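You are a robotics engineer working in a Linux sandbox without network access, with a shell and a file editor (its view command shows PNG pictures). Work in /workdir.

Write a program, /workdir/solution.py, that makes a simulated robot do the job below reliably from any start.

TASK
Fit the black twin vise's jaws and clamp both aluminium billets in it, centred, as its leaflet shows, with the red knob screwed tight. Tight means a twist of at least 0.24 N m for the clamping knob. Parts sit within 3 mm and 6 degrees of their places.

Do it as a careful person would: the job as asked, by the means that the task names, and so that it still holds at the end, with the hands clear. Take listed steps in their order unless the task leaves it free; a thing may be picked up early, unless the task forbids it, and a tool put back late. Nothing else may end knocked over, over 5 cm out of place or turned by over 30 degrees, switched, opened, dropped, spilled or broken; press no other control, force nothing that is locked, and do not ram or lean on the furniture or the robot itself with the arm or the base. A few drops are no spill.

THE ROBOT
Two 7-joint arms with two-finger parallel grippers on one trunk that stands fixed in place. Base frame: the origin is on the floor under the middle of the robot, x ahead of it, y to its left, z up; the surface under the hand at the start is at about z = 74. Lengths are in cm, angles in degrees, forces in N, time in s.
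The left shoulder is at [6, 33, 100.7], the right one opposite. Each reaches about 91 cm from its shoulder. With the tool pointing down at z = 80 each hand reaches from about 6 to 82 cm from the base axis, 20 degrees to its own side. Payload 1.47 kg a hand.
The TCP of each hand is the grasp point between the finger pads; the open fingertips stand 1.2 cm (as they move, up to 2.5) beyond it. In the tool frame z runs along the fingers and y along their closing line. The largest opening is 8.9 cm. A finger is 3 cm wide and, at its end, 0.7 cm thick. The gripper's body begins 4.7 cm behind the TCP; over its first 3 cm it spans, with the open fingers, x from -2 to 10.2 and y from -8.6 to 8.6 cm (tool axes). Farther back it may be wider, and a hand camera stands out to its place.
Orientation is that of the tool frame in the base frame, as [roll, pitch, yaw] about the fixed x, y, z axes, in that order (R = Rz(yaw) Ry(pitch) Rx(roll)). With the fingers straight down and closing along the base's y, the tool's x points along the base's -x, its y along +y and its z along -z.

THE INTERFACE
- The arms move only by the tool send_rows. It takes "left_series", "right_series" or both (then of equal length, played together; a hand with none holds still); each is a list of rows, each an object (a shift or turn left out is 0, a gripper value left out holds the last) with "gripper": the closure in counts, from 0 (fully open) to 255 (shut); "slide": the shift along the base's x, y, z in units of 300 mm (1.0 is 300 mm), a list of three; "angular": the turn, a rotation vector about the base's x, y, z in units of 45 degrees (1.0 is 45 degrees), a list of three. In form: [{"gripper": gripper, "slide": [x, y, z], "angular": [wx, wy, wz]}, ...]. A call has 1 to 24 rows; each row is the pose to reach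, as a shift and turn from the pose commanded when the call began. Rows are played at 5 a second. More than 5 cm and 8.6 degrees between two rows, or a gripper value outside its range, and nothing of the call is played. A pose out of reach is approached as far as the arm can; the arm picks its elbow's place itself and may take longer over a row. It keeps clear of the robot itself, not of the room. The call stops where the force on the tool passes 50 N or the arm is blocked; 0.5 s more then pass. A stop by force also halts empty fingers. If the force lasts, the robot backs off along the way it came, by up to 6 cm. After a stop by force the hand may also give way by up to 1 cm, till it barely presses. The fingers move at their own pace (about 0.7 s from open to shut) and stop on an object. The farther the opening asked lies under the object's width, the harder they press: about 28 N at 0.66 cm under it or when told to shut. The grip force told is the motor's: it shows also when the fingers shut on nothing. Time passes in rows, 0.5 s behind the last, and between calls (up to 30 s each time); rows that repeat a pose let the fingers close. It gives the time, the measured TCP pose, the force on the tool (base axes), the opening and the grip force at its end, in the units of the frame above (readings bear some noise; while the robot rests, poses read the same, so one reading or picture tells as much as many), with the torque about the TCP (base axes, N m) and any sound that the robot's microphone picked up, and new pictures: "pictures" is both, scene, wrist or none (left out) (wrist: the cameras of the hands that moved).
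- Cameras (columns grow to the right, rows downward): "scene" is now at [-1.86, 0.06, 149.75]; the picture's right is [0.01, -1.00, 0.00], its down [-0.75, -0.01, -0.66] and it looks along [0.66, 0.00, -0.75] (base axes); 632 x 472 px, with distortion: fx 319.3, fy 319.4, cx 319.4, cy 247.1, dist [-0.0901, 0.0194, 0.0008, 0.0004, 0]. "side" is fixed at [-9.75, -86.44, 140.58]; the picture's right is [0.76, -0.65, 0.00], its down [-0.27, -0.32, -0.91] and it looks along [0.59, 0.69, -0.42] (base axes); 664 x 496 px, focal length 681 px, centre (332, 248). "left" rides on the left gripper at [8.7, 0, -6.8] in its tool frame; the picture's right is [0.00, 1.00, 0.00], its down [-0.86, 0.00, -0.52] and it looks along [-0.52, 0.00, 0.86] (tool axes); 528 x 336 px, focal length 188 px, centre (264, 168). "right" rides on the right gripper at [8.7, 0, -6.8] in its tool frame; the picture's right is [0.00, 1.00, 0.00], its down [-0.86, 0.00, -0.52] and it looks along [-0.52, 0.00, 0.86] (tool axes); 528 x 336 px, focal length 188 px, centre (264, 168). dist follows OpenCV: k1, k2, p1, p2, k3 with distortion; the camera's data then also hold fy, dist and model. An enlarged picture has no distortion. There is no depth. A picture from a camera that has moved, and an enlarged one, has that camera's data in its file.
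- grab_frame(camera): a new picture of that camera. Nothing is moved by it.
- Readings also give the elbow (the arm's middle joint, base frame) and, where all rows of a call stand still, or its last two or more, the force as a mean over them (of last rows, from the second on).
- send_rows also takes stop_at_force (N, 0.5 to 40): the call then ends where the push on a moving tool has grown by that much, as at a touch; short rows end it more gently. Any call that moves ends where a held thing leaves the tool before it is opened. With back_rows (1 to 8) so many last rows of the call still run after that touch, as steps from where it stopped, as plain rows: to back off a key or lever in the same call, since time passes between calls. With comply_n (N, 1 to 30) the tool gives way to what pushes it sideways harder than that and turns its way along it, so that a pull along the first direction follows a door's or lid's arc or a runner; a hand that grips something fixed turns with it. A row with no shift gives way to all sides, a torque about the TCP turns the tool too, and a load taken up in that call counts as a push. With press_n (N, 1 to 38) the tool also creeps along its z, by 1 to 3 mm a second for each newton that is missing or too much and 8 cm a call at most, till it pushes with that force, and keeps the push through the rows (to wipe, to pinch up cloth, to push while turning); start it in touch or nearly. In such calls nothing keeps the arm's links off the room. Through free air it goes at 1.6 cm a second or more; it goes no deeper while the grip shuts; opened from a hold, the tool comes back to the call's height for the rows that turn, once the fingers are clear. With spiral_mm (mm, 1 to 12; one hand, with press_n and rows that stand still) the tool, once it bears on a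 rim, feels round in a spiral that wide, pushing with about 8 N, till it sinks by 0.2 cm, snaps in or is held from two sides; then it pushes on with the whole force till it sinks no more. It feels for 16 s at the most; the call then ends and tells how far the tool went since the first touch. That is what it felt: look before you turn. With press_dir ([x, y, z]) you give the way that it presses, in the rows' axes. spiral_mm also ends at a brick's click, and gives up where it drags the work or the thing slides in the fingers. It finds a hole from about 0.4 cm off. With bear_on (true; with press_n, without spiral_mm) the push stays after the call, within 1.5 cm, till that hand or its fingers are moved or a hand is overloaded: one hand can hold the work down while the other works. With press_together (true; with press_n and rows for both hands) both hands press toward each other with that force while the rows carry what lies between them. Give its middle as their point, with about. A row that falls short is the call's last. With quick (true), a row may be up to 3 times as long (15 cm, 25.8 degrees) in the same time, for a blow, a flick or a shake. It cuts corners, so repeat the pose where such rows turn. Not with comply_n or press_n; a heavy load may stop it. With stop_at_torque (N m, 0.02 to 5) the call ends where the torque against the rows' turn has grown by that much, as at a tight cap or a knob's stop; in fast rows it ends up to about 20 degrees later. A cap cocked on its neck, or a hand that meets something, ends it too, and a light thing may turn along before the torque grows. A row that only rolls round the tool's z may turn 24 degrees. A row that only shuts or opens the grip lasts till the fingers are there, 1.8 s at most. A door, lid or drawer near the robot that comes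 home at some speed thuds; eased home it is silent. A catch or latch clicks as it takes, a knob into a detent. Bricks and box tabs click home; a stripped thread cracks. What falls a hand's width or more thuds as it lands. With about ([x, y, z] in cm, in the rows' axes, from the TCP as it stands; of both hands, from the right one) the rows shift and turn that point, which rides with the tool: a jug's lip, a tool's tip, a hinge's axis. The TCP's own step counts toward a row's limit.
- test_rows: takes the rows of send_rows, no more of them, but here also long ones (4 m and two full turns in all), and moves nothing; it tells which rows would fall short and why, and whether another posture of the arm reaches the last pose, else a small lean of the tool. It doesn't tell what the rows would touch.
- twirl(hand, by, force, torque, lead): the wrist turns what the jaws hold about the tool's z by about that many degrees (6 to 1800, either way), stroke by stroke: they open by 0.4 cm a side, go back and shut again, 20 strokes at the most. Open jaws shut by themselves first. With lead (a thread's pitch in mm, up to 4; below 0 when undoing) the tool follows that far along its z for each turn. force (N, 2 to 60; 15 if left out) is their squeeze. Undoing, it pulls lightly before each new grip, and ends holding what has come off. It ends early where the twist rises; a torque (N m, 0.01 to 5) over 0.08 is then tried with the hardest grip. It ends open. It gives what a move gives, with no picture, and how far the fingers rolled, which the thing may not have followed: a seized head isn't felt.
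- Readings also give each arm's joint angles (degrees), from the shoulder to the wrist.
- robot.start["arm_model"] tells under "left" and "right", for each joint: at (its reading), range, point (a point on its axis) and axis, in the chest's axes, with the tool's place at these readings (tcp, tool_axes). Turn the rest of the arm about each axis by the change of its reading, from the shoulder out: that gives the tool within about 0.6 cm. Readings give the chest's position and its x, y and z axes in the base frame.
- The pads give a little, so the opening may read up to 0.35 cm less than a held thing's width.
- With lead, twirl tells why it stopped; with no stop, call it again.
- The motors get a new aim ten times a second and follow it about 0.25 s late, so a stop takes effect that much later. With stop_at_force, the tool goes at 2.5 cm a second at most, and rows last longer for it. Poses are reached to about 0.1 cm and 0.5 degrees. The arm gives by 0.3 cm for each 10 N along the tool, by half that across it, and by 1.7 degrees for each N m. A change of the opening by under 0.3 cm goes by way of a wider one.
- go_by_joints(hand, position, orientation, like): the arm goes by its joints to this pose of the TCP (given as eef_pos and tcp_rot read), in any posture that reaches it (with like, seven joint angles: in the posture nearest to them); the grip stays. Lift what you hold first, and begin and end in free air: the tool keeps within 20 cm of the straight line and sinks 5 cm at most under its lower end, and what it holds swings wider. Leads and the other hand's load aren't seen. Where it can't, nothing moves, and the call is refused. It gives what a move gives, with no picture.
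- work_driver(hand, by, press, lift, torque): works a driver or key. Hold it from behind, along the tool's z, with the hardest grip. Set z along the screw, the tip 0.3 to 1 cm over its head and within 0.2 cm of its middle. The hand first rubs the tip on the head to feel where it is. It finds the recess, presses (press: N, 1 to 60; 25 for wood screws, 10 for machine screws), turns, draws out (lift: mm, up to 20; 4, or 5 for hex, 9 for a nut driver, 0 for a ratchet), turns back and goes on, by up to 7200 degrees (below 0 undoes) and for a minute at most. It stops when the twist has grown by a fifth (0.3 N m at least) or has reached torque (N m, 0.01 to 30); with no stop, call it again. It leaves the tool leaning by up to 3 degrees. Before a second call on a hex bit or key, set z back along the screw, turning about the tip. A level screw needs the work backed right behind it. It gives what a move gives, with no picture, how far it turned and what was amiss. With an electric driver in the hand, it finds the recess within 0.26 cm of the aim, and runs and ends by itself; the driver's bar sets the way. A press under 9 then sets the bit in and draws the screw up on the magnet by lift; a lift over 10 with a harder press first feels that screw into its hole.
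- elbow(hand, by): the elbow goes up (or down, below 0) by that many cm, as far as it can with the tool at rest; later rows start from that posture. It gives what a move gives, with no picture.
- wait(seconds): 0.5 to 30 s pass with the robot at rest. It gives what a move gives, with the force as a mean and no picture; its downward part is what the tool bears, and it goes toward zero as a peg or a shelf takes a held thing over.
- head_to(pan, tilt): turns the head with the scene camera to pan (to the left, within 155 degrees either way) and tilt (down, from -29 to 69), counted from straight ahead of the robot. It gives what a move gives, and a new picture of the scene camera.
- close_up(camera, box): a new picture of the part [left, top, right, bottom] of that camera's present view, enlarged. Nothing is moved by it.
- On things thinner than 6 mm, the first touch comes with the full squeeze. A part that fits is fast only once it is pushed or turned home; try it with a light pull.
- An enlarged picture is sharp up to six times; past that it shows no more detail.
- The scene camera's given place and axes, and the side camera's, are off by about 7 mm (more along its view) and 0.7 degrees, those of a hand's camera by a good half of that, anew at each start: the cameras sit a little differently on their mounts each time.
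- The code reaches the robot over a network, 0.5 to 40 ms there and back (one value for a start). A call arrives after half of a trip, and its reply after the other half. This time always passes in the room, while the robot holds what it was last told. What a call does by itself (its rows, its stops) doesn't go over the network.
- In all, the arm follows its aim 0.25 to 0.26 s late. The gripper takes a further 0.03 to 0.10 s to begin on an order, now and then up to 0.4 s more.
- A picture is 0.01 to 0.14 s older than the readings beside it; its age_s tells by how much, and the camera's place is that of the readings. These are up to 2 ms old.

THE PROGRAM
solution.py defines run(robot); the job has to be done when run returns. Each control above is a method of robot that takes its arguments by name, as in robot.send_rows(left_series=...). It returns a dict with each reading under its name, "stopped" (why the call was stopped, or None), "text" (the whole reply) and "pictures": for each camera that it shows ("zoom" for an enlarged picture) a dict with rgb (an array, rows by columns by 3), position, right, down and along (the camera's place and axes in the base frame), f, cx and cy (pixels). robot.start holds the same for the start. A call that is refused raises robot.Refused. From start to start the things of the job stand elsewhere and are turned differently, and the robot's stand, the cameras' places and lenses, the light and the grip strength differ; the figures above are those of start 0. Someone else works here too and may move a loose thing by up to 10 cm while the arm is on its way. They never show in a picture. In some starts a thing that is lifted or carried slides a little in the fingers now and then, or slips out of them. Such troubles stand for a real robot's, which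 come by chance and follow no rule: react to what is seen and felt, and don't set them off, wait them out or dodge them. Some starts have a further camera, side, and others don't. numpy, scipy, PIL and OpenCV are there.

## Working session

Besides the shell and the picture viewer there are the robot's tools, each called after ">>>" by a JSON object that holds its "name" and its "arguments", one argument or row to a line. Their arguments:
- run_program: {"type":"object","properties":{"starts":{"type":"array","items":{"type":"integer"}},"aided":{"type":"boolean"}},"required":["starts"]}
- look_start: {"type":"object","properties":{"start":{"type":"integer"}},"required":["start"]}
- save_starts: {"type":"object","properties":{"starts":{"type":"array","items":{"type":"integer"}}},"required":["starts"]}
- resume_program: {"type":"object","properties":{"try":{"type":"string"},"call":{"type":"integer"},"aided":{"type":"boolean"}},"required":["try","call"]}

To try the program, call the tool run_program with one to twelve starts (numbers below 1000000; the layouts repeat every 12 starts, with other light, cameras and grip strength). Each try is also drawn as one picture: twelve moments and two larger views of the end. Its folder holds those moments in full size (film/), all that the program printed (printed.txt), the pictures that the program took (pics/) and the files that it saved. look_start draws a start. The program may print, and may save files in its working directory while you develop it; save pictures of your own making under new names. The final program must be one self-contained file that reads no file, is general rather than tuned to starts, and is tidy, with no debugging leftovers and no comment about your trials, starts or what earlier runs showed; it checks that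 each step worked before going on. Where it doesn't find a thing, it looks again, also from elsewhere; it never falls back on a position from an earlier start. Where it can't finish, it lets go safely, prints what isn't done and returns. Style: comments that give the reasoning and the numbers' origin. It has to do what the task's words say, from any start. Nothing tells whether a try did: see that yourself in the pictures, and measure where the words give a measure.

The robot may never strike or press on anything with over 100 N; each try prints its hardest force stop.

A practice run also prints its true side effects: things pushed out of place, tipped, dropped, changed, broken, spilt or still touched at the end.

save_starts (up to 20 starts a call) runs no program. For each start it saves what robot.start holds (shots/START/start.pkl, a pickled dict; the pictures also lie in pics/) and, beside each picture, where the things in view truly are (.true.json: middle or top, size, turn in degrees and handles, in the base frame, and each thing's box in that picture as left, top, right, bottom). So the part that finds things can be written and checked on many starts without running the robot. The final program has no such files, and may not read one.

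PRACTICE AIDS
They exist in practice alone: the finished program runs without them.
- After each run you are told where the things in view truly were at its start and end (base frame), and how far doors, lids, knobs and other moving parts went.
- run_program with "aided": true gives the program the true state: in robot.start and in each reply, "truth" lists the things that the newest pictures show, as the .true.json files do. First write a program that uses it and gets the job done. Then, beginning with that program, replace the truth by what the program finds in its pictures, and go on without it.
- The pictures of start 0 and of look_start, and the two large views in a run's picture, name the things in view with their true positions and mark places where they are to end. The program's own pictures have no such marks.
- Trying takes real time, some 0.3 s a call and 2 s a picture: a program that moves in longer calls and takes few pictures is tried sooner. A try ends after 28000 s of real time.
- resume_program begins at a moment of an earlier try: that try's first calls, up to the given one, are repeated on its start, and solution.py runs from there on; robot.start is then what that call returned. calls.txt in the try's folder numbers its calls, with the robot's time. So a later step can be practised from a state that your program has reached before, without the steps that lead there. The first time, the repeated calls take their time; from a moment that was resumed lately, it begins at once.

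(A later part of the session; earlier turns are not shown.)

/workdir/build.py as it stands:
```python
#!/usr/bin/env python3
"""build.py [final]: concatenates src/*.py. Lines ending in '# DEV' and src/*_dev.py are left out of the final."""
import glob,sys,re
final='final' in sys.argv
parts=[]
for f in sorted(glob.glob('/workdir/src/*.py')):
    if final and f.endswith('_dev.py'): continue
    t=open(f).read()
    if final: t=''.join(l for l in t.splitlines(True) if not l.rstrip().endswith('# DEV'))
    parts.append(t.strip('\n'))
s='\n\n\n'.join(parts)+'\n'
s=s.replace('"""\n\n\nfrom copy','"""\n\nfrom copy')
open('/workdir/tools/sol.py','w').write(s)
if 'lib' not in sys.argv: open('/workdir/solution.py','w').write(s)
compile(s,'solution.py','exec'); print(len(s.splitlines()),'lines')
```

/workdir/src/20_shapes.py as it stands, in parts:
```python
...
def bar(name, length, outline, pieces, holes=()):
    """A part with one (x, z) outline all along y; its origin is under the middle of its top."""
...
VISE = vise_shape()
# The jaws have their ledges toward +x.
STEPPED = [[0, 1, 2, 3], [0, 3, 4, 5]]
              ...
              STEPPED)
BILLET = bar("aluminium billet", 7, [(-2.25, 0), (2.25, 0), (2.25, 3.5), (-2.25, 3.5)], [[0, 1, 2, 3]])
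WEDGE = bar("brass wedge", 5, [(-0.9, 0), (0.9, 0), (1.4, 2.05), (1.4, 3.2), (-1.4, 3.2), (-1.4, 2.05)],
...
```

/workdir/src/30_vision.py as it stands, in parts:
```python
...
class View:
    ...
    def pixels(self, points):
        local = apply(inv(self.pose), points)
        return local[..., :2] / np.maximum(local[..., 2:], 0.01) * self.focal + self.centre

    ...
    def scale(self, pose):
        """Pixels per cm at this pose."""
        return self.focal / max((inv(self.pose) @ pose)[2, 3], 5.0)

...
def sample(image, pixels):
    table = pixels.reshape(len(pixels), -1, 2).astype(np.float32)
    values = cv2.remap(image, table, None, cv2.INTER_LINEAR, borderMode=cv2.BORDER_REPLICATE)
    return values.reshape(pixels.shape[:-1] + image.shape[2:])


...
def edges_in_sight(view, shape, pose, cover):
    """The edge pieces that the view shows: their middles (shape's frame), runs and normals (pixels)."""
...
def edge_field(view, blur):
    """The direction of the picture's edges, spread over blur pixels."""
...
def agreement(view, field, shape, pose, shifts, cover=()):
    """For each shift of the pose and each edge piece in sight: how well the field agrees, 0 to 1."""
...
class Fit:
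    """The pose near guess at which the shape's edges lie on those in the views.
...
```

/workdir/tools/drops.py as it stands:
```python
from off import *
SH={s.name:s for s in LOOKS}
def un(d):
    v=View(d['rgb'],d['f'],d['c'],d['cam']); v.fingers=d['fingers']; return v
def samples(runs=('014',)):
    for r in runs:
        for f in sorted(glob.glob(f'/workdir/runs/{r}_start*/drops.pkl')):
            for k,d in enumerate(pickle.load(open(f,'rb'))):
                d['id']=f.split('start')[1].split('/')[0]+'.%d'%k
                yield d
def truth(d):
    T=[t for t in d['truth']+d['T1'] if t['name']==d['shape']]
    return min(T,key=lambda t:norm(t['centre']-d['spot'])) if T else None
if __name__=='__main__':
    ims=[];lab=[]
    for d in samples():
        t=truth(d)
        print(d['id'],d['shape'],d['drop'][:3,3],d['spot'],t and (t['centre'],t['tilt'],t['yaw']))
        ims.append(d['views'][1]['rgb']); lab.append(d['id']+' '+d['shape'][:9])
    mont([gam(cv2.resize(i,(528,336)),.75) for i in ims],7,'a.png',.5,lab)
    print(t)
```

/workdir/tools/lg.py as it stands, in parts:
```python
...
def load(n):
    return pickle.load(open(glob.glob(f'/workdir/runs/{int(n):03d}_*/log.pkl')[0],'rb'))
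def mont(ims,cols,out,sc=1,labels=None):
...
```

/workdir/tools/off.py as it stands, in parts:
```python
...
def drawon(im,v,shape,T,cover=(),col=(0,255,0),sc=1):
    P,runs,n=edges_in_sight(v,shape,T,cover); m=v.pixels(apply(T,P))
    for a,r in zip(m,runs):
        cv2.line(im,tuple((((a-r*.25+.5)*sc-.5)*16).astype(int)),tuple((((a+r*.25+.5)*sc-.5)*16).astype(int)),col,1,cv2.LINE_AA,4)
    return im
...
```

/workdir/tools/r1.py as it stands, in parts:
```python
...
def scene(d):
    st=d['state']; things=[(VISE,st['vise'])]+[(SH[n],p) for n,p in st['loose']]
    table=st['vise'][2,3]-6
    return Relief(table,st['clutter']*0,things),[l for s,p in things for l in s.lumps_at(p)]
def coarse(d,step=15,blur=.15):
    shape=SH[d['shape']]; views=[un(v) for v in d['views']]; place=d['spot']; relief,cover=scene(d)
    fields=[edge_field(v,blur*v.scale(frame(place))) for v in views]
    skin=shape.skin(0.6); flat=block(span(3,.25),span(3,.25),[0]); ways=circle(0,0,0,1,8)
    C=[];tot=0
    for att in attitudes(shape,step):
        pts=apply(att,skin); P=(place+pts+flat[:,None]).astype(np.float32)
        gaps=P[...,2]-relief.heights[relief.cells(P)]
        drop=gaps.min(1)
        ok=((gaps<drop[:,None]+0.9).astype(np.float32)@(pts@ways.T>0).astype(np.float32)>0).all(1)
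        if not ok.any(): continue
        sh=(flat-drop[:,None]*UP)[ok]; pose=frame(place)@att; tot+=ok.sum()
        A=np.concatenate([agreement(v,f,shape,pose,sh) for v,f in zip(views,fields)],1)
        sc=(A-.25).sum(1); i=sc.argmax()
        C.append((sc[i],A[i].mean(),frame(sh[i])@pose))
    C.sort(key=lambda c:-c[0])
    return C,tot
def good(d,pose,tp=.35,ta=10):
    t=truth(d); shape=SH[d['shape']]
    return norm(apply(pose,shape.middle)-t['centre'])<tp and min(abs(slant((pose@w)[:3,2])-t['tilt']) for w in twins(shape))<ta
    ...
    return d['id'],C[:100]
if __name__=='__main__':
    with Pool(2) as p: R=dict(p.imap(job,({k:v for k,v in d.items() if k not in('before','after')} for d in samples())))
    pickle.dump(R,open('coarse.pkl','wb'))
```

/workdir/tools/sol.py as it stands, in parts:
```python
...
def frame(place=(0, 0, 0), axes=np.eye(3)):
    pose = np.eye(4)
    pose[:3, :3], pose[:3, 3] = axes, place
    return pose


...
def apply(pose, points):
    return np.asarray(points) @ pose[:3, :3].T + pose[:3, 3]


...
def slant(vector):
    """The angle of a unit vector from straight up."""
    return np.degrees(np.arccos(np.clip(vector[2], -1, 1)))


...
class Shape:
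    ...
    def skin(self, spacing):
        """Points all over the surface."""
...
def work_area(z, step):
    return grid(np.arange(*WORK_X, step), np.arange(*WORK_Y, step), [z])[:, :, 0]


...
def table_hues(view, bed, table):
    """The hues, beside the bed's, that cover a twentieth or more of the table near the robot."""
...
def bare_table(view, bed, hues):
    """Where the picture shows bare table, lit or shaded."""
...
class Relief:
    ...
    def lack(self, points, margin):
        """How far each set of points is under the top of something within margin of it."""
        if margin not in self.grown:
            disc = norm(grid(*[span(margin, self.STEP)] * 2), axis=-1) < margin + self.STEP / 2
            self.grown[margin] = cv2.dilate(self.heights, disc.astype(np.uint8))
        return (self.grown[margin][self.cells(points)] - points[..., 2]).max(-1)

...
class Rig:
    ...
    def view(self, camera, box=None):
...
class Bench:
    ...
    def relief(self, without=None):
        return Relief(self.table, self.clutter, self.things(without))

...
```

```bash
cd /workdir/tools; cat > r2.py <<'E'
from r1 import *
D={d['id']:d for d in samples()}
ims=[];lab=[]
for i in sys.argv[1:]:
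    d=D[i]; t=truth(d)
    for v in d['views']:
        v=un(v); c=v.pixels(np.array(t['centre'])).astype(int); s=int(4.6*v.scale(frame(t['centre'])))
        im=cv2.getRectSubPix(v.rgb,(2*s,2*s),tuple(map(float,c))); ims.append(gam(cv2.resize(im,(300,300),interpolation=cv2.INTER_CUBIC),.7)); lab.append(i+' %d px/cm'%(s/4.6))
mont(ims,6,'a.png',1,lab)
E
python3 r2.py 120.2 120.5 127.1 129.2 122.5 125.4 127.2 129.5 120.6 123.1
```

```text
(no output)
```

View /workdir/v/a.png

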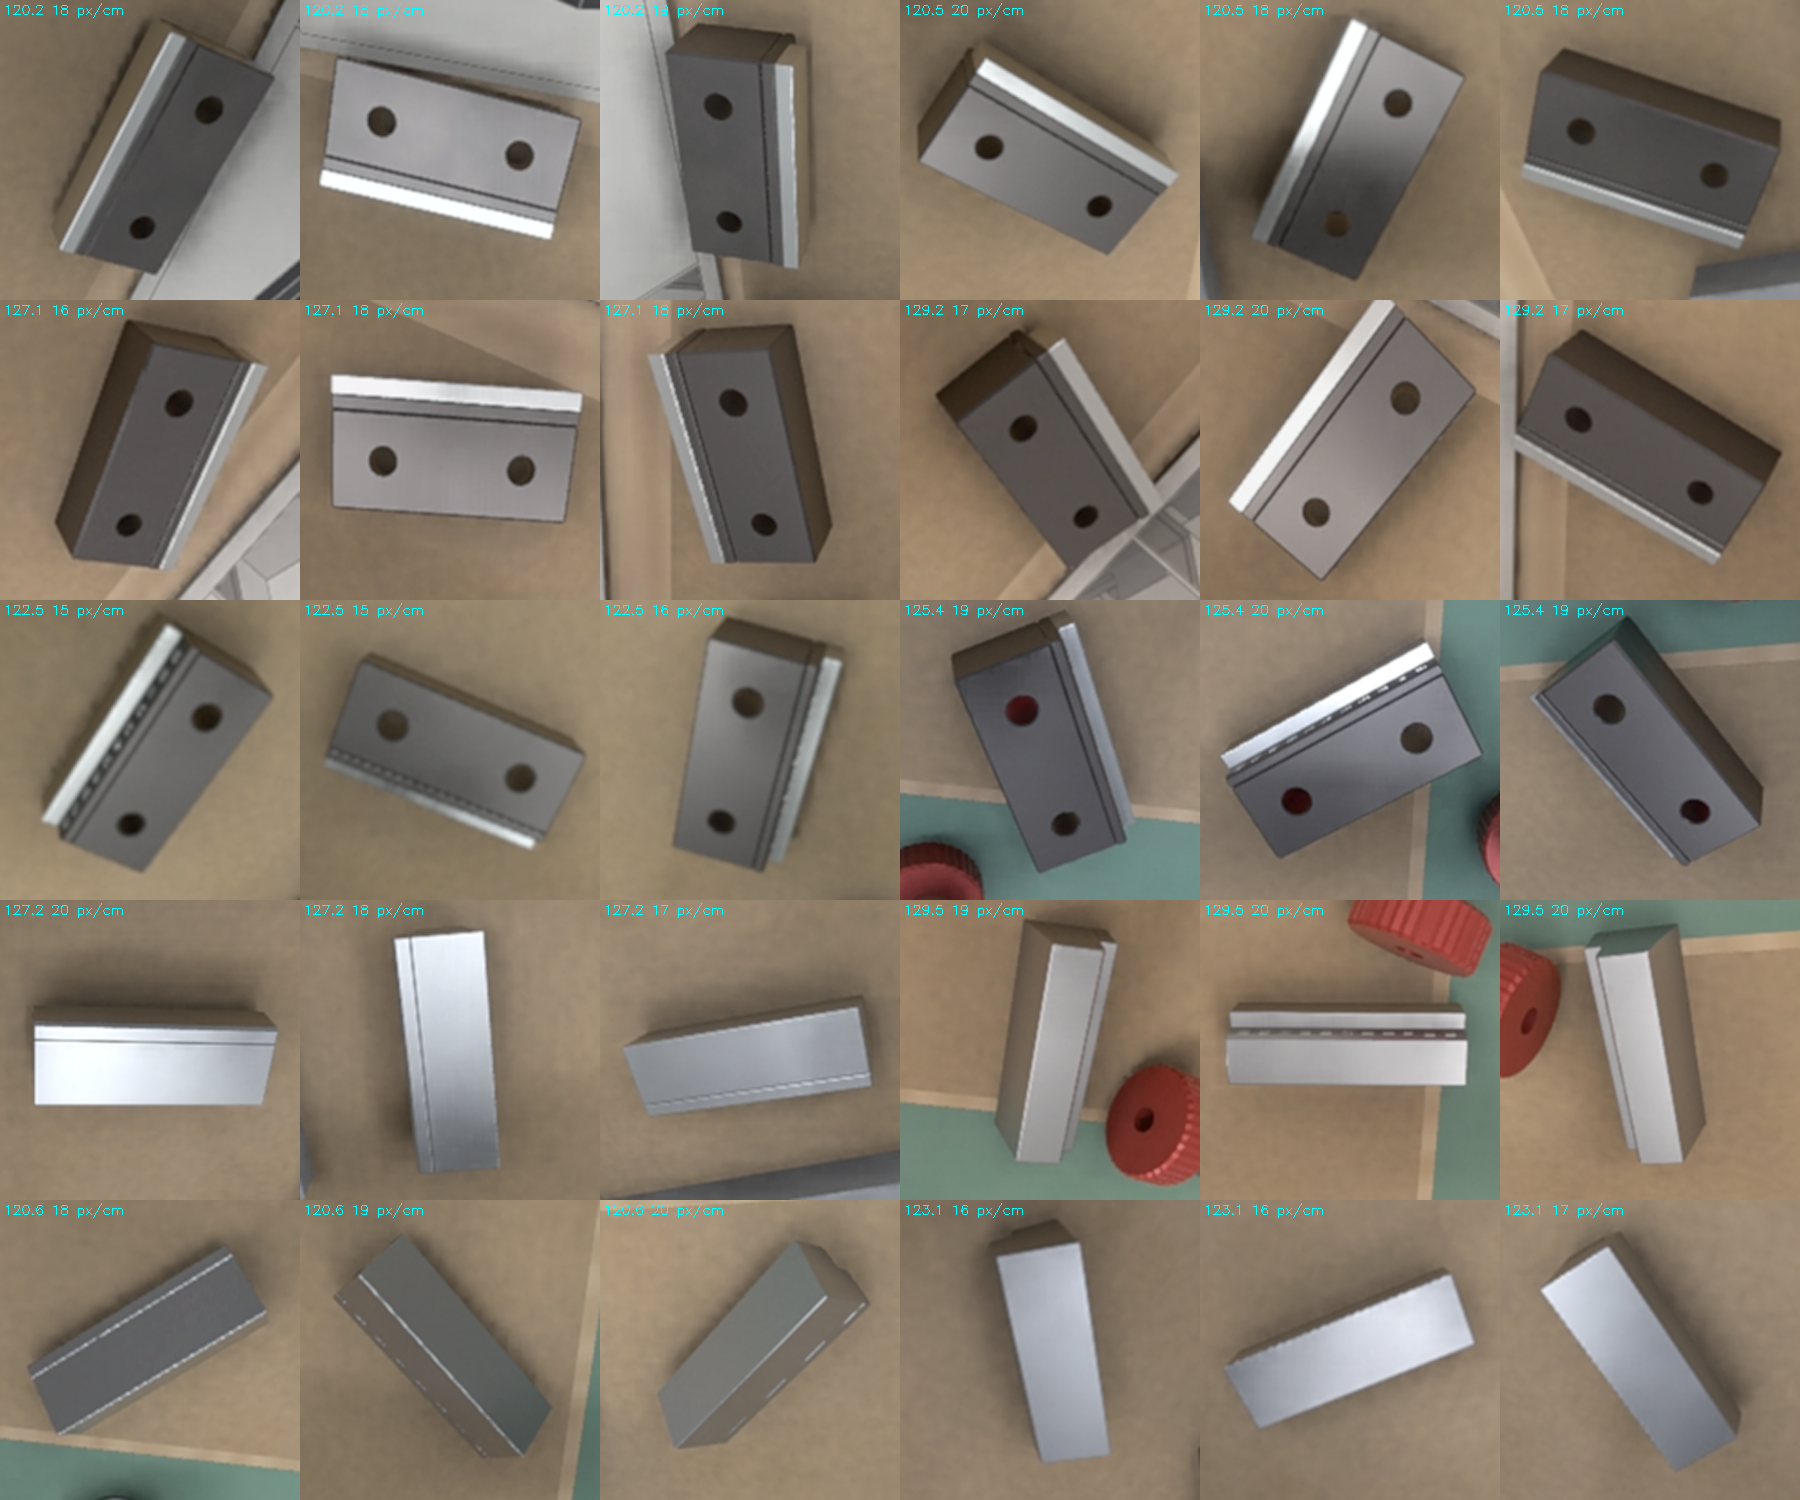

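```bash
cd /workdir && python3 - <<'E'
p='src/20_shapes.py'; s=open(p).read()
a=s.index('# The jaws have their ledges'); b=s.index('BILLET = bar')
s=s[:a]+'''# A jaw is a body with a ledge toward +x. The seam between the two tells its underside from its top.
JAW_PIECES = [[0, 1, 5, 6], [1, 2, 3, 4]]
FIXED = bar("fixed jaw", 7, [(-1.5, 0), (1.5, 0), (2.05, 0), (2.05, 1.4), (1.5, 1.4), (1.5, 2.2), (-1.5, 2.2)],
            JAW_PIECES, holes=[(-0.1, -2, 0.43), (-0.1, 2, 0.43)])
SLIDING = bar("sliding jaw", 7, [(-1.3, 0), (0.74, 0), (1.2, 0), (1.2, 1.4), (0.74, 1.4), (0.74, 2.2), (-0.74, 2.2)],
              JAW_PIECES)
'''+s[b:]
open(p,'w').write(s)
E
python3 build.py lib; cd tools; sed -i 's/sc=(A-.25).sum(1)/sc=(A-.35).sum(1)/; s/drop\[:,None\]+0.9/drop[:,None]+0.7/' r1.py; OMP_NUM_THREADS=1 OPENBLAS_NUM_THREADS=1 timeout 575 python3 r1.py | cut -d']' -f1
```

```text
1423 lines
120.0 aluminium billet 712 445000 19s [0, 1, 27, 28
120.1 sliding jaw 1628 625643 28s [0, 4, 6, 27, 73
120.2 fixed jaw 1176 735000 35s [2, 6, 12, 18, 22
120.3 brass wedge 1664 1040000 29s [0, 1, 2, 3, 4
120.4 aluminium billet 712 445000 17s [0, 1, 6, 7, 419
120.5 fixed jaw 1176 735000 33s [1, 2, 6, 10, 18
120.6 sliding jaw 2468 583022 27s [0, 1, 2, 6, 11
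122.0 aluminium billet 1552 289001 18s [0, 1, 2, 3, 4
122.1 brass wedge 1664 1040000 28s [0, 1, 3, 4, 6
122.2 sliding jaw 4333 490245 30s [0, 3, 4, 5, 6
122.3 aluminium billet 940 240076 19s [0, 1, 29, 30, 39
122.4 sliding jaw 4193 634153 27s [
122.6 clamping knob 480 192050 3s [0, 1, 2, 3, 4
122.5 fixed jaw 1176 735000 37s [0, 1, 11, 13, 96
123.0 clamping knob 530 117879 3s [0, 2, 7, 10, 83
122.7 fixed jaw 3144 380235 26s [1, 9, 53, 396, 433
123.1 sliding jaw 1024 640000 25s [1, 7, 10, 22, 30
123.2 aluminium billet 809 444734 20s [0, 1, 16, 17, 48
123.4 brass wedge 1786 1040945 26s [0, 1, 2, 3, 4
123.3 fixed jaw 4280 431665 32s [0, 1, 2, 4, 7
123.5 aluminium billet 991 230769 15s [0, 1, 2, 3, 6
123.6 sliding jaw 4269 645488 28s [2, 3, 4, 5, 11
125.0 clamping knob 516 178503 3s [2, 4, 9, 33, 64
123.7 fixed jaw 1478 712750 34s [0, 1, 5, 6, 8
125.1 aluminium billet 715 445046 19s [0, 1, 3, 7, 8
125.2 brass wedge 3384 330020 18s [0, 1, 2, 3, 5
125.3 sliding jaw 1758 545938 24s [0, 2, 4, 8, 16
125.4 fixed jaw 1176 735000 33s [0, 4, 6, 11, 16
125.5 sliding jaw 1024 640000 24s [0, 1, 2, 3, 8
127.0 aluminium billet 1127 400580 16s [0, 1, 10, 11, 12
127.1 fixed jaw 1176 735000 34s [1, 4, 10, 22, 50
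127.2 sliding jaw 1024 640000 24s [0, 2, 3, 7, 10
127.3 sliding jaw 4179 539165 22s [
127.4 fixed jaw 2077 717451 28s [0, 6, 7, 9, 22
127.5 brass wedge 2365 847499 21s [0, 1, 3, 5, 6
127.6 aluminium billet 1036 300537 14s [42, 138, 179, 199, 204
129.0 brass wedge 2875 691110 19s [0, 1, 2, 3, 4
129.1 sliding jaw 3696 473575 21s [0, 1, 2, 3, 9
129.3 aluminium billet 712 445000 13s [0, 1, 9, 15, 16
129.2 fixed jaw 1176 735000 25s [0, 5, 6, 20, 23
129.4 aluminium billet 940 303913 11s [0, 1, 2, 7, 8
129.5 sliding jaw 1024 640000 17s [1, 3, 5, 6, 8
```

```bash
cd /workdir/tools; cat > r3.py <<'E'
from r1 import *
R=pickle.load(open('coarse.pkl','rb'))
def job2(d):
    shape=SH[d['shape']]; views=[un(v) for v in d['views']]; relief,cover=scene(d); t0=time.time()
    fields=[edge_field(v,0.05*v.scale(frame(d['spot']))) for v in views]; out=[]; skin=shape.skin(.4)
    for sc,_,pose in R[d['id']][:40]:
        for reach in (.4,.15):
            fit=Fit(views,shape,pose,(.5,.5,.5,10,10,10),reach,cover); pose=fit.pose
        A=np.concatenate([agreement(v,f,shape,pose,np.zeros((1,3)),cover) for v,f in zip(views,fields)],1)[0]
        out.append(dict(pose=pose,share=fit.share,support=fit.support,n=len(A),A=A.sum(),lack=relief.lack(apply(pose,skin),0),good=good(d,pose),coarse=sc))
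    return d['id'],(d['shape'],out,time.time()-t0)
if __name__=='__main__':
    with Pool(2) as p: F=dict(p.imap(job2,({k:v for k,v in d.items() if k not in('before','after')} for d in samples())))
    pickle.dump(F,open('fine.pkl','wb'))
E
cat > r4.py <<'E'
import pickle,numpy as np
F=pickle.load(open('fine.pkl','rb'))
crit={'sup.3':lambda o:o['support']-.3*o['n'],'sup.5':lambda o:o['support']-.5*o['n'],'A.35':lambda o:o['A']-.35*o['n'],'A.5':lambda o:o['A']-.5*o['n'],'s*sh':lambda o:o['support']*o['share'],'A2':lambda o:o['A']**2/max(o['n'],1)}
for i,(n,O,t) in F.items():
    G=[o for o in O if o['good']];B=[o for o in O if not o['good']]
    row='%s %-9s %.0fs'%(i,n[:9],t)
    for k,c in crit.items():
        g=max(map(c,G),default=0);b=max(map(c,B),default=0); row+=' | %3.0f %3.0f%s'%(g,b,' ' if g>b else '*')
    for S in G,B:
        if S: o=max(S,key=crit['s*sh']); row+=' | sh %.2f A %.2f lack %.2f'%(o['share'],o['A']/o['n'],o['lack'])
    print(row)
E
OMP_NUM_THREADS=1 OPENBLAS_NUM_THREADS=1 timeout 570 python3 r3.py; python3 r4.py
```

```text
120.0 aluminium 3s |  74  33  |  43  -3  |  51  16  |  28 -10  |  94  42  |  72  35  | sh 0.77 A 0.67 lack -0.10 | sh 0.48 A 0.44 lack -0.57
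120.1 sliding j 3s | 108  77  |  69  40  |  90  77  |  61  47  | 142  95  | 129 109  | sh 0.85 A 0.80 lack -0.07 | sh 0.71 A 0.74 lack 0.10
120.2 fixed jaw 3s | 112  88  |  64  40  | 117 103  |  81  64  | 147 106  | 169 145  | sh 0.80 A 0.83 lack -0.07 | sh 0.63 A 0.74 lack -0.10
120.3 brass wed 2s |  79  48  |  40  12  |  49  33  |  20   5  |  97  58  |  70  51  | sh 0.71 A 0.61 lack 0.05 | sh 0.56 A 0.53 lack 0.63
120.4 aluminium 2s |  72  23  |  40 -12  |  67  18  |  42  -7  |  90  32  |  94  36  | sh 0.74 A 0.72 lack -0.09 | sh 0.43 A 0.42 lack -0.39
120.5 fixed jaw 3s | 123 109  |  74  55  | 123 116  |  87  77  | 158 133  | 178 164  | sh 0.81 A 0.86 lack 0.07 | sh 0.70 A 0.77 lack 0.11
120.6 sliding j 2s |  88  62  |  53  27  |  43  30  |  17   4  | 113  74  |  62  52  | sh 0.81 A 0.60 lack -0.03 | sh 0.61 A 0.48 lack -0.09
122.0 aluminium 3s |  91  29  |  54  -8  |  81  25  |  53  -2  | 116  38  | 114  42  | sh 0.79 A 0.78 lack -0.06 | sh 0.46 A 0.43 lack -0.11
122.1 brass wed 3s |  90  38  |  54   2  |  81  27  |  54   2  | 115  47  | 116  45  | sh 0.80 A 0.79 lack -0.01 | sh 0.51 A 0.50 lack 0.10
122.2 sliding j 3s |  81  57  |  47  23  |  51  39  |  26  14  | 103  69  |  72  57  | sh 0.78 A 0.65 lack 0.01 | sh 0.64 A 0.58 lack 0.10
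122.3 aluminium 3s |  79  45  |  43  10  |  60  40  |  34  13  |  98  54  |  84  58  | sh 0.74 A 0.69 lack 0.01 | sh 0.56 A 0.58 lack 0.99
122.4 sliding j 3s |   0  36* |   0   4* |   0  23* |   0  -5  |   0  45* |   0  43* | sh 0.53 A 0.45 lack 0.23
122.5 fixed jaw 3s | 149 109  |  96  60  | 132 100  |  90  63  | 192 132  | 189 141  | sh 0.83 A 0.83 lack -0.03 | sh 0.72 A 0.76 lack -0.02
122.6 clamping  2s |  44   0  |  25   0  |  47   0  |  32   0  |  55   0  |  67   0  | sh 0.75 A 0.82 lack 0.09
122.7 fixed jaw 3s | 104  75  |  52  30  |  68  40  |  29   6  | 128  91  |  98  63  | sh 0.70 A 0.61 lack -0.17 | sh 0.64 A 0.53 lack 0.43
123.0 clamping  3s |  48  22  |  28  -0  |  23   3  |   8 -13  |  60  27  |  34  16  | sh 0.77 A 0.58 lack -0.02 | sh 0.50 A 0.38 lack -0.06
123.1 sliding j 3s |  77  57  |  47  30  |  60  43  |  38  22  |  99  71  |  85  62  | sh 0.81 A 0.75 lack -0.09 | sh 0.72 A 0.66 lack 0.15
123.2 aluminium 3s |  68  44  |  35  11  |  78  33  |  53  10  |  84  53  | 112  49  | sh 0.72 A 0.82 lack 0.02 | sh 0.55 A 0.51 lack -0.05
123.3 fixed jaw 3s | 133 103  |  78  49  | 100  79  |  58  39  | 169 125  | 139 112  | sh 0.79 A 0.71 lack 0.05 | sh 0.68 A 0.64 lack -0.06
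123.4 brass wed 3s | 110  55  |  71  16  |  83  47  |  54  18  | 145  66  | 117  68  | sh 0.86 A 0.78 lack -0.05 | sh 0.58 A 0.59 lack 0.16
123.5 aluminium 3s |  68  23  |  33 -11  |  52  16  |  26  -9  |  83  30  |  74  33  | sh 0.68 A 0.64 lack 0.02 | sh 0.41 A 0.44 lack 0.38
123.6 sliding j 3s | 102  81  |  66  41  |  79  74  |  52  44  | 136  99  | 112 104  | sh 0.87 A 0.79 lack -0.07 | sh 0.70 A 0.60 lack -0.01
123.7 fixed jaw 3s | 129 128  |  78  82* |  91  87  |  53  52  | 165 169* | 127 122  | sh 0.81 A 0.71 lack 0.13 | sh 0.86 A 0.73 lack 0.57
125.0 clamping  3s |  50  38  |  26  16  |  26  20  |   8   4  |  61  46  |  39  31  | sh 0.72 A 0.57 lack -0.06 | sh 0.65 A 0.54 lack -0.07
125.1 aluminium 3s |  80  47  |  44  12  |  76  39  |  49  12  | 100  56  | 108  57  | sh 0.75 A 0.77 lack -0.05 | sh 0.57 A 0.57 lack 0.02
125.2 brass wed 3s |  70  37  |  35   7  |  38  13  |  12  -9  |  86  45  |  56  32  | sh 0.70 A 0.57 lack -0.15 | sh 0.55 A 0.44 lack 2.07
125.3 sliding j 3s |  87  63  |  52  31  |  43  38  |  17  14  | 111  78  |  62  56  | sh 0.80 A 0.60 lack 0.02 | sh 0.70 A 0.59 lack -0.08
125.4 fixed jaw 3s | 129  94  |  81  47  | 112  93  |  76  58  | 169 115  | 160 130  | sh 0.84 A 0.80 lack -0.04 | sh 0.70 A 0.75 lack 0.04
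125.5 sliding j 2s |  77  63  |  43  34  |  57  47  |  32  21  | 103  79  |  80  68  | sh 0.81 A 0.69 lack 0.09 | sh 0.73 A 0.64 lack -0.09
127.0 aluminium 3s |  83  37  |  48   2  |  83  29  |  57   3  | 105  46  | 119  47  | sh 0.78 A 0.83 lack -0.05 | sh 0.51 A 0.52 lack 0.51
127.1 fixed jaw 4s | 113 119* |  67  73* | 115 115  |  81  81  | 143 153* | 167 167  | sh 0.79 A 0.85 lack -0.02 | sh 0.82 A 0.85 lack -0.00
127.2 sliding j 3s |  90  63  |  56  31  |  65  47  |  40  24  | 116  77  |  91  67  | sh 0.83 A 0.74 lack -0.01 | sh 0.70 A 0.65 lack 0.22
127.3 sliding j 3s |   0  21* |   0 -12  |   0   8* |   0 -15  |   0  32* |   0  29* | sh 0.41 A 0.33 lack 0.65
127.4 fixed jaw 3s | 106 109* |  56  57* | 115 101  |  77  62  | 137 135  | 164 141  | sh 0.76 A 0.81 lack -0.11 | sh 0.72 A 0.74 lack -0.07
127.5 brass wed 2s |  90  36  |  55  -0  |  72  17  |  46 -11  | 115  46  | 102  36  | sh 0.81 A 0.76 lack -0.07 | sh 0.49 A 0.43 lack -0.04
127.6 aluminium 2s |   0  25* |   0  -8  |   0  12* |   0 -12  |   0  34* |   0  31* | sh 0.45 A 0.40 lack -0.27
129.0 brass wed 3s |  77  31  |  43  -4  |  55  23  |  29  -2  |  97  40  |  77  39  | sh 0.75 A 0.66 lack -0.13 | sh 0.48 A 0.44 lack 0.22
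129.1 sliding j 3s |  94  62  |  59  23  |  53  43  |  27  17  | 123  75  |  75  62  | sh 0.84 A 0.66 lack -0.02 | sh 0.59 A 0.48 lack -0.09
129.2 fixed jaw 4s | 129 110  |  83  66  | 123 113  |  89  80  | 171 139  | 181 162  | sh 0.87 A 0.89 lack 0.05 | sh 0.81 A 0.88 lack 0.11
129.3 aluminium 3s |  82  45  |  50  10  |  68  37  |  44  10  | 105  55  |  96  55  | sh 0.81 A 0.77 lack -0.09 | sh 0.56 A 0.56 lack 0.41
129.4 aluminium 2s |  89  41  |  53   8  |  72  36  |  45  10  | 114  50  | 101  54  | sh 0.80 A 0.75 lack -0.06 | sh 0.54 A 0.56 lack -0.09
129.5 sliding j 2s | 106  82  |  70  41  |  82  71  |  55  40  | 143 101  | 118  99  | sh 0.89 A 0.81 lack -0.03 | sh 0.70 A 0.70 lack 0.12
```

```bash
cd /workdir/tools; cat > r5.py <<'E'
from r1 import *
F=pickle.load(open('fine.pkl','rb'))
def ef(view,blur,k):
    tones = cv2.GaussianBlur(view.tones, (0, 0), max(blur, 0.5))
    across, down = (cv2.Sobel(tones, cv2.CV_32F, *way, scale=max(blur, 1) / 8) for way in ((1, 0), (0, 1)))
    xx, yy, xy = (across ** 2).sum(2), (down ** 2).sum(2), (across * down).sum(2)
    return np.dstack([xx - yy, 2 * xy]) / ((xx + yy + k) if k>0 else 4*(xx+yy+9)**.75)[..., None]
M=[]
for d in samples():
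    shape=SH[d['shape']]; views=[un(v) for v in d['views']]; relief,cover=scene(d); O=F[d['id']][1]
    if not any(o['good'] for o in O) or all(o['good'] for o in O): continue
    O=[o for o in O if abs(o['lack'])<.4]
    row=[]
    for k,uniq,b in ((25,0,.35),(25,1,.35),(25,1,.2),(100,0,.2),(100,1,.2),(0,0,.2),(0,1,.2),(0,1,.35)):
        fields=[ef(v,.5,k) for v in views]; S=[]
        for o in O:
            s=0
            for v,f in zip(views,fields):
                A=agreement(v,f,shape,o['pose'],np.zeros((1,3)),cover)[0]-b
                if uniq and len(A):
                    P,runs,n=edges_in_sight(v,shape,o['pose'],cover); m=v.pixels(apply(o['pose'],P)); L=norm(runs,axis=1)
                    dd=m[None]-m[:,None]; ac=(dd*n[:,None]).sum(2); al=(dd*runs[:,None]).sum(2)/L[:,None]**2
                    w=(np.exp(-.5*(ac/2.5)**2)*np.maximum(1-abs(al),0)*(n@n.T)**8).sum(1); A=A/w*L/10
                s+=A.sum()
            S.append(s)
        g=max(s for s,o in zip(S,O) if o['good']); bb=max([s for s,o in zip(S,O) if not o['good']],default=0); row.append(bb/g)
    M.append(row)
    if max(row)>.75: print(d['id'],'%-9s'%d['shape'][:9],np.array(row))
print(np.max(M,0),np.mean(M,0))
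E
python3 r5.py
```

```text
120.1 sliding j [0.82 0.96 1.   0.82 0.94 0.89 1.01 0.99]
120.2 fixed jaw [0.86 0.82 0.88 0.85 0.8  0.87 0.83 0.78]
120.5 fixed jaw [0.93 0.78 0.82 0.95 0.77 1.03 0.81 0.78]
120.6 sliding j [0.67 0.69 0.78 0.83 0.73 0.88 0.77 0.71]
122.2 sliding j [0.75 0.82 0.88 0.79 0.87 0.84 0.92 0.89]
122.5 fixed jaw [0.75 0.78 0.82 0.75 0.76 0.74 0.74 0.69]
123.1 sliding j [0.69 0.8  0.85 0.82 0.91 0.91 0.96 0.95]
123.3 fixed jaw [0.77 0.64 0.73 0.8  0.7  0.82 0.73 0.68]
123.4 brass wed [0.54 0.63 0.73 0.68 0.72 0.74 0.75 0.7 ]
123.6 sliding j [0.82 0.7  0.78 0.83 0.71 0.85 0.73 0.72]
123.7 fixed jaw [0.62 0.61 0.75 0.71 0.69 0.77 0.76 0.67]
125.0 clamping  [0.76 0.71 0.79 0.87 0.81 0.88 0.83 0.78]
125.2 brass wed [ 0.01 -0.08  0.34  0.45  0.16  0.81  0.38  0.11]
125.3 sliding j [0.84 0.82 0.87 1.05 0.87 1.62 0.92 0.9 ]
125.4 fixed jaw [0.81 0.8  0.85 0.83 0.82 0.86 0.85 0.82]
125.5 sliding j [0.8  0.87 0.92 0.86 0.92 0.88 0.93 0.91]
127.1 fixed jaw [1.   0.88 0.88 1.03 0.91 1.09 0.96 0.97]
127.2 sliding j [0.64 0.56 0.62 0.66 0.57 0.78 0.65 0.62]
127.4 fixed jaw [0.88 0.8  0.84 0.89 0.8  0.93 0.83 0.8 ]
129.1 sliding j [0.72 0.7  0.78 0.81 0.72 0.97 0.79 0.74]
129.2 fixed jaw [0.92 0.89 0.9  0.94 0.89 1.01 0.92 0.92]
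129.5 sliding j [0.81 0.61 0.68 0.85 0.63 0.86 0.63 0.59]
[1.   0.96 1.   1.05 0.94 1.62 1.01 0.99] [0.56 0.53 0.66 0.67 0.61 0.77 0.68 0.62]
```

```bash
cd /workdir/tools; cat > r6.py <<'E'
from r1 import *
F=pickle.load(open('fine.pkl','rb'))
M=[];ims=[];lab=[]
for d in samples():
    shape=SH[d['shape']]; views=[un(v) for v in d['views']]; relief,cover=scene(d); O=F[d['id']][1]
    if not any(o['good'] for o in O) or all(o['good'] for o in O): continue
    O=[o for o in O if abs(o['lack'])<.4]
    row=[]; fields=[norm(edge_field(v,0),axis=2) for v in views]
    for th,b,sh in ((1,.35,0),(2,.35,0),(3,.35,0),(2,.5,0),(2,.2,0),(2,0,1),(3,0,1),(2,.2,1),(3,.2,1)):
        S=[]
        for o in O:
            s=0
            for v,f in zip(views,fields):
                P,runs,n=edges_in_sight(v,shape,o['pose'],cover); m=v.pixels(apply(o['pose'],P))
                c=np.zeros(f.shape,np.uint8); cv2.polylines(c,np.stack([m-runs/2,m+runs/2],1).round().astype(np.int32),False,1,th)
                s+=(f[c>0]-b).sum()
            S.append(s*o['share']**sh)
        g=max(s for s,o in zip(S,O) if o['good']); bb=max([s for s,o in zip(S,O) if not o['good']],default=0); row.append(bb/g)
    M.append(row)
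    if max(row)>.85: print(d['id'],'%-9s'%d['shape'][:9],np.array(row))
    if d['id'] in('120.1','127.1'):
        for s in g,bb:
            o=O[S.index(s)]
            for v in views:
                im=cv2.resize(gam(v.rgb,.75),None,fx=2,fy=2,interpolation=cv2.INTER_CUBIC); drawon(im,v,shape,o['pose'],sc=2); ims.append(cv2.getRectSubPix(im,(320,320),tuple(map(float,2*v.pixels(apply(o['pose'],shape.middle)))))); lab.append('%s %.0f'%(o['good'],slant(o['pose'][:3,2])))
print(np.max(M,0),np.mean(M,0)); mont(ims,6,'a.png',1,lab)
E
python3 r6.py
```

```text
120.1 sliding j [0.81 0.83 0.87 0.74 0.88 0.78 0.82 0.74 0.78]
120.2 fixed jaw [0.86 0.86 0.86 0.77 0.92 0.76 0.77 0.73 0.73]
120.5 fixed jaw [0.89 0.86 0.86 0.79 0.89 0.8  0.8  0.78 0.78]
122.2 sliding j [0.93 0.92 0.85 0.83 0.97 0.82 0.78 0.8  0.75]
122.7 fixed jaw [0.8  0.92 0.85 0.71 1.02 0.72 0.67 0.68 0.63]
123.0 clamping  [0.77 0.77 0.79 0.63 0.85 0.59 0.59 0.55 0.56]
123.1 sliding j [0.76 0.82 0.83 0.75 0.86 0.77 0.79 0.75 0.77]
123.6 sliding j [0.87 0.82 0.82 0.73 0.87 0.71 0.72 0.68 0.69]
123.7 fixed jaw [0.78 0.76 0.75 0.56 0.86 0.67 0.68 0.61 0.61]
125.5 sliding j [0.9  0.85 0.83 0.78 0.89 0.83 0.83 0.81 0.8 ]
127.1 fixed jaw [0.97 0.95 0.92 0.96 0.94 0.97 0.94 0.97 0.95]
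127.4 fixed jaw [0.89 0.86 0.84 0.8  0.9  0.87 0.87 0.85 0.84]
129.2 fixed jaw [0.91 0.92 0.91 0.92 0.93 0.87 0.86 0.87 0.85]
[0.97 0.95 0.92 0.96 1.02 0.97 0.94 0.97 0.95] [0.66 0.66 0.66 0.48 0.75 0.62 0.62 0.57 0.58]
```

View /workdir/v/a.png

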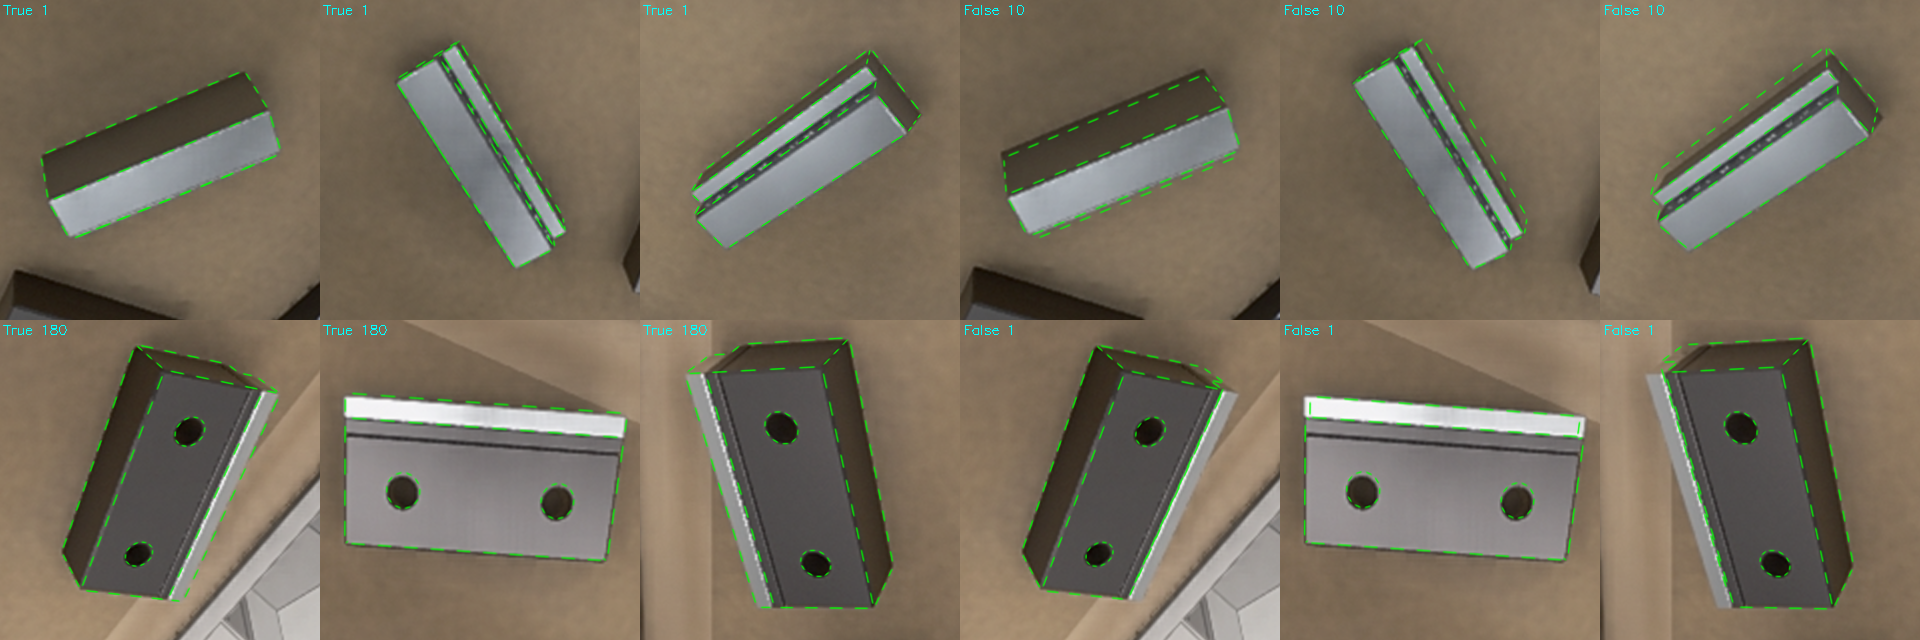

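```bash
cd /workdir/tools; cat > r7.py <<'E'
from r1 import *
def newcomers(before, after, bare, relief):
    change = norm(cv2.blur(after.tones - before.tones, (5, 5)), axis=2)
    news = (change > 25) * (1 - bare)
    cells = work_area(0, 0.5)
    cells[..., 2] = relief.heights[relief.cells(cells)] + 1.5
    amount = ndimage.gaussian_filter(sample(news, after.pixels(cells)), 3)
    peaks = (amount == ndimage.maximum_filter(amount, 13)) & (amount > 0.04)
    return cells[peaks][np.argsort(-amount[peaks])], np.sort(amount[peaks])[::-1], change, news
ims=[]
for d in samples():
    a,b=un(d['before']),un(d['after']); relief,cover=scene(d); st=d['state']; table=st['vise'][2,3]-6
    bare=bare_table(b,st['beds']['scene'],table_hues(b,st['beds']['scene'],table))
    L,am,ch,news=newcomers(a,b,bare,relief); t=truth(d); e=[abs(l-t['centre'])[:2].max() for l in L]
    print(d['id'],d['shape'][:9],np.array(e),am,np.percentile(ch,[50,95]))
    if d['id'] in('120.6','122.2','125.3','123.3','122.3','125.5'): ims+= [b.rgb,(np.dstack([news*255,np.clip(ch*3,0,255),0*ch])).astype(np.uint8)]
mont(ims,2,'a.png',.5)
E
python3 r7.py
```

```text
120.0 aluminium [ 2.7 11.7 18.3 17.7 10.3 17.7 17.3] [0.67 0.21 0.12 0.12 0.1  0.09 0.04] [0.49 3.65]
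120.1 sliding j [0.5] [0.39] [0.49 1.76]
120.2 fixed jaw [ 1.6 11.2 14.6 11.8 14.6 19.7 14.6 20.2 19.7] [0.86 0.67 0.63 0.54 0.44 0.37 0.32 0.2  0.14] [0.54 7.2 ]
120.3 brass wed [ 0.1 47.9  8.9] [0.8  0.74 0.08] [0.55 3.65]
120.4 aluminium [2.2] [0.87] [0.57 2.6 ]
120.5 fixed jaw [0.4] [0.91] [0.59 3.37]
120.6 sliding j [0.5] [0.8] [0.68 4.12]
122.0 aluminium [ 8.3  1.8 17.1] [0.95 0.92 0.14] [0.48 1.35]
122.1 brass wed [ 0.1 31.4] [0.78 0.16] [0.47 1.38]
122.2 sliding j [0.5 8.5] [0.66 0.52] [0.53 1.5 ]
122.3 aluminium [ 2.   5.5 18.3] [0.88 0.41 0.05] [0.53 2.11]
122.4 sliding j [9.5 1. ] [0.94 0.74] [0.52 2.21]
122.5 fixed jaw [ 0.2 13.6 15.1 21.6 21.1] [0.82 0.71 0.68 0.6  0.58] [0.51 3.48]
122.6 clamping  [ 0.3 32.8] [0.68 0.07] [0.55 2.41]
122.7 fixed jaw [2.3 9.8] [0.85 0.78] [0.58 3.47]
123.0 clamping  [1.  8.5] [0.73 0.09] [0.5  1.78]
123.1 sliding j [0.4] [0.61] [0.62 2.78]
123.2 aluminium [1.9] [0.87] [0.74 3.73]
123.3 fixed jaw [8.9 3.6 1.9] [0.73 0.64 0.5 ] [0.54 1.62]
123.4 brass wed [ 0.8 11.2 18.2 24.7] [0.88 0.3  0.17 0.14] [0.52 3.89]
123.5 aluminium [2.4 6.1] [0.65 0.46] [0.67 3.43]
123.6 sliding j [6.  0.5] [0.55 0.48] [0.6  2.42]
123.7 fixed jaw [ 0.1 15.5  9. ] [0.9  0.17 0.17] [0.58 2.29]
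125.0 clamping  [0.3] [0.71] [0.68 2.93]
125.1 aluminium [ 3.  12.6] [0.78 0.7 ] [0.64 2.75]Traceback (most recent call last):
  File "/workdir/tools/r7.py", line 14, in <module>
    L,am,ch,news=newcomers(a,b,bare,relief); t=truth(d); e=[abs(l-t['centre'])[:2].max() for l in L]
                 ~~~~~~~~~^^^^^^^^^^^^^^^^^
  File "/workdir/tools/r7.py", line 3, in newcomers
    change = norm(cv2.blur(after.tones - before.tones, (5, 5)), axis=2)
                           ~~~~~~~~~~~~^~~~~~~~~~~~~~
ValueError: operands could not be broadcast together with shapes (798,2207,3) (793,2207,3) 
```

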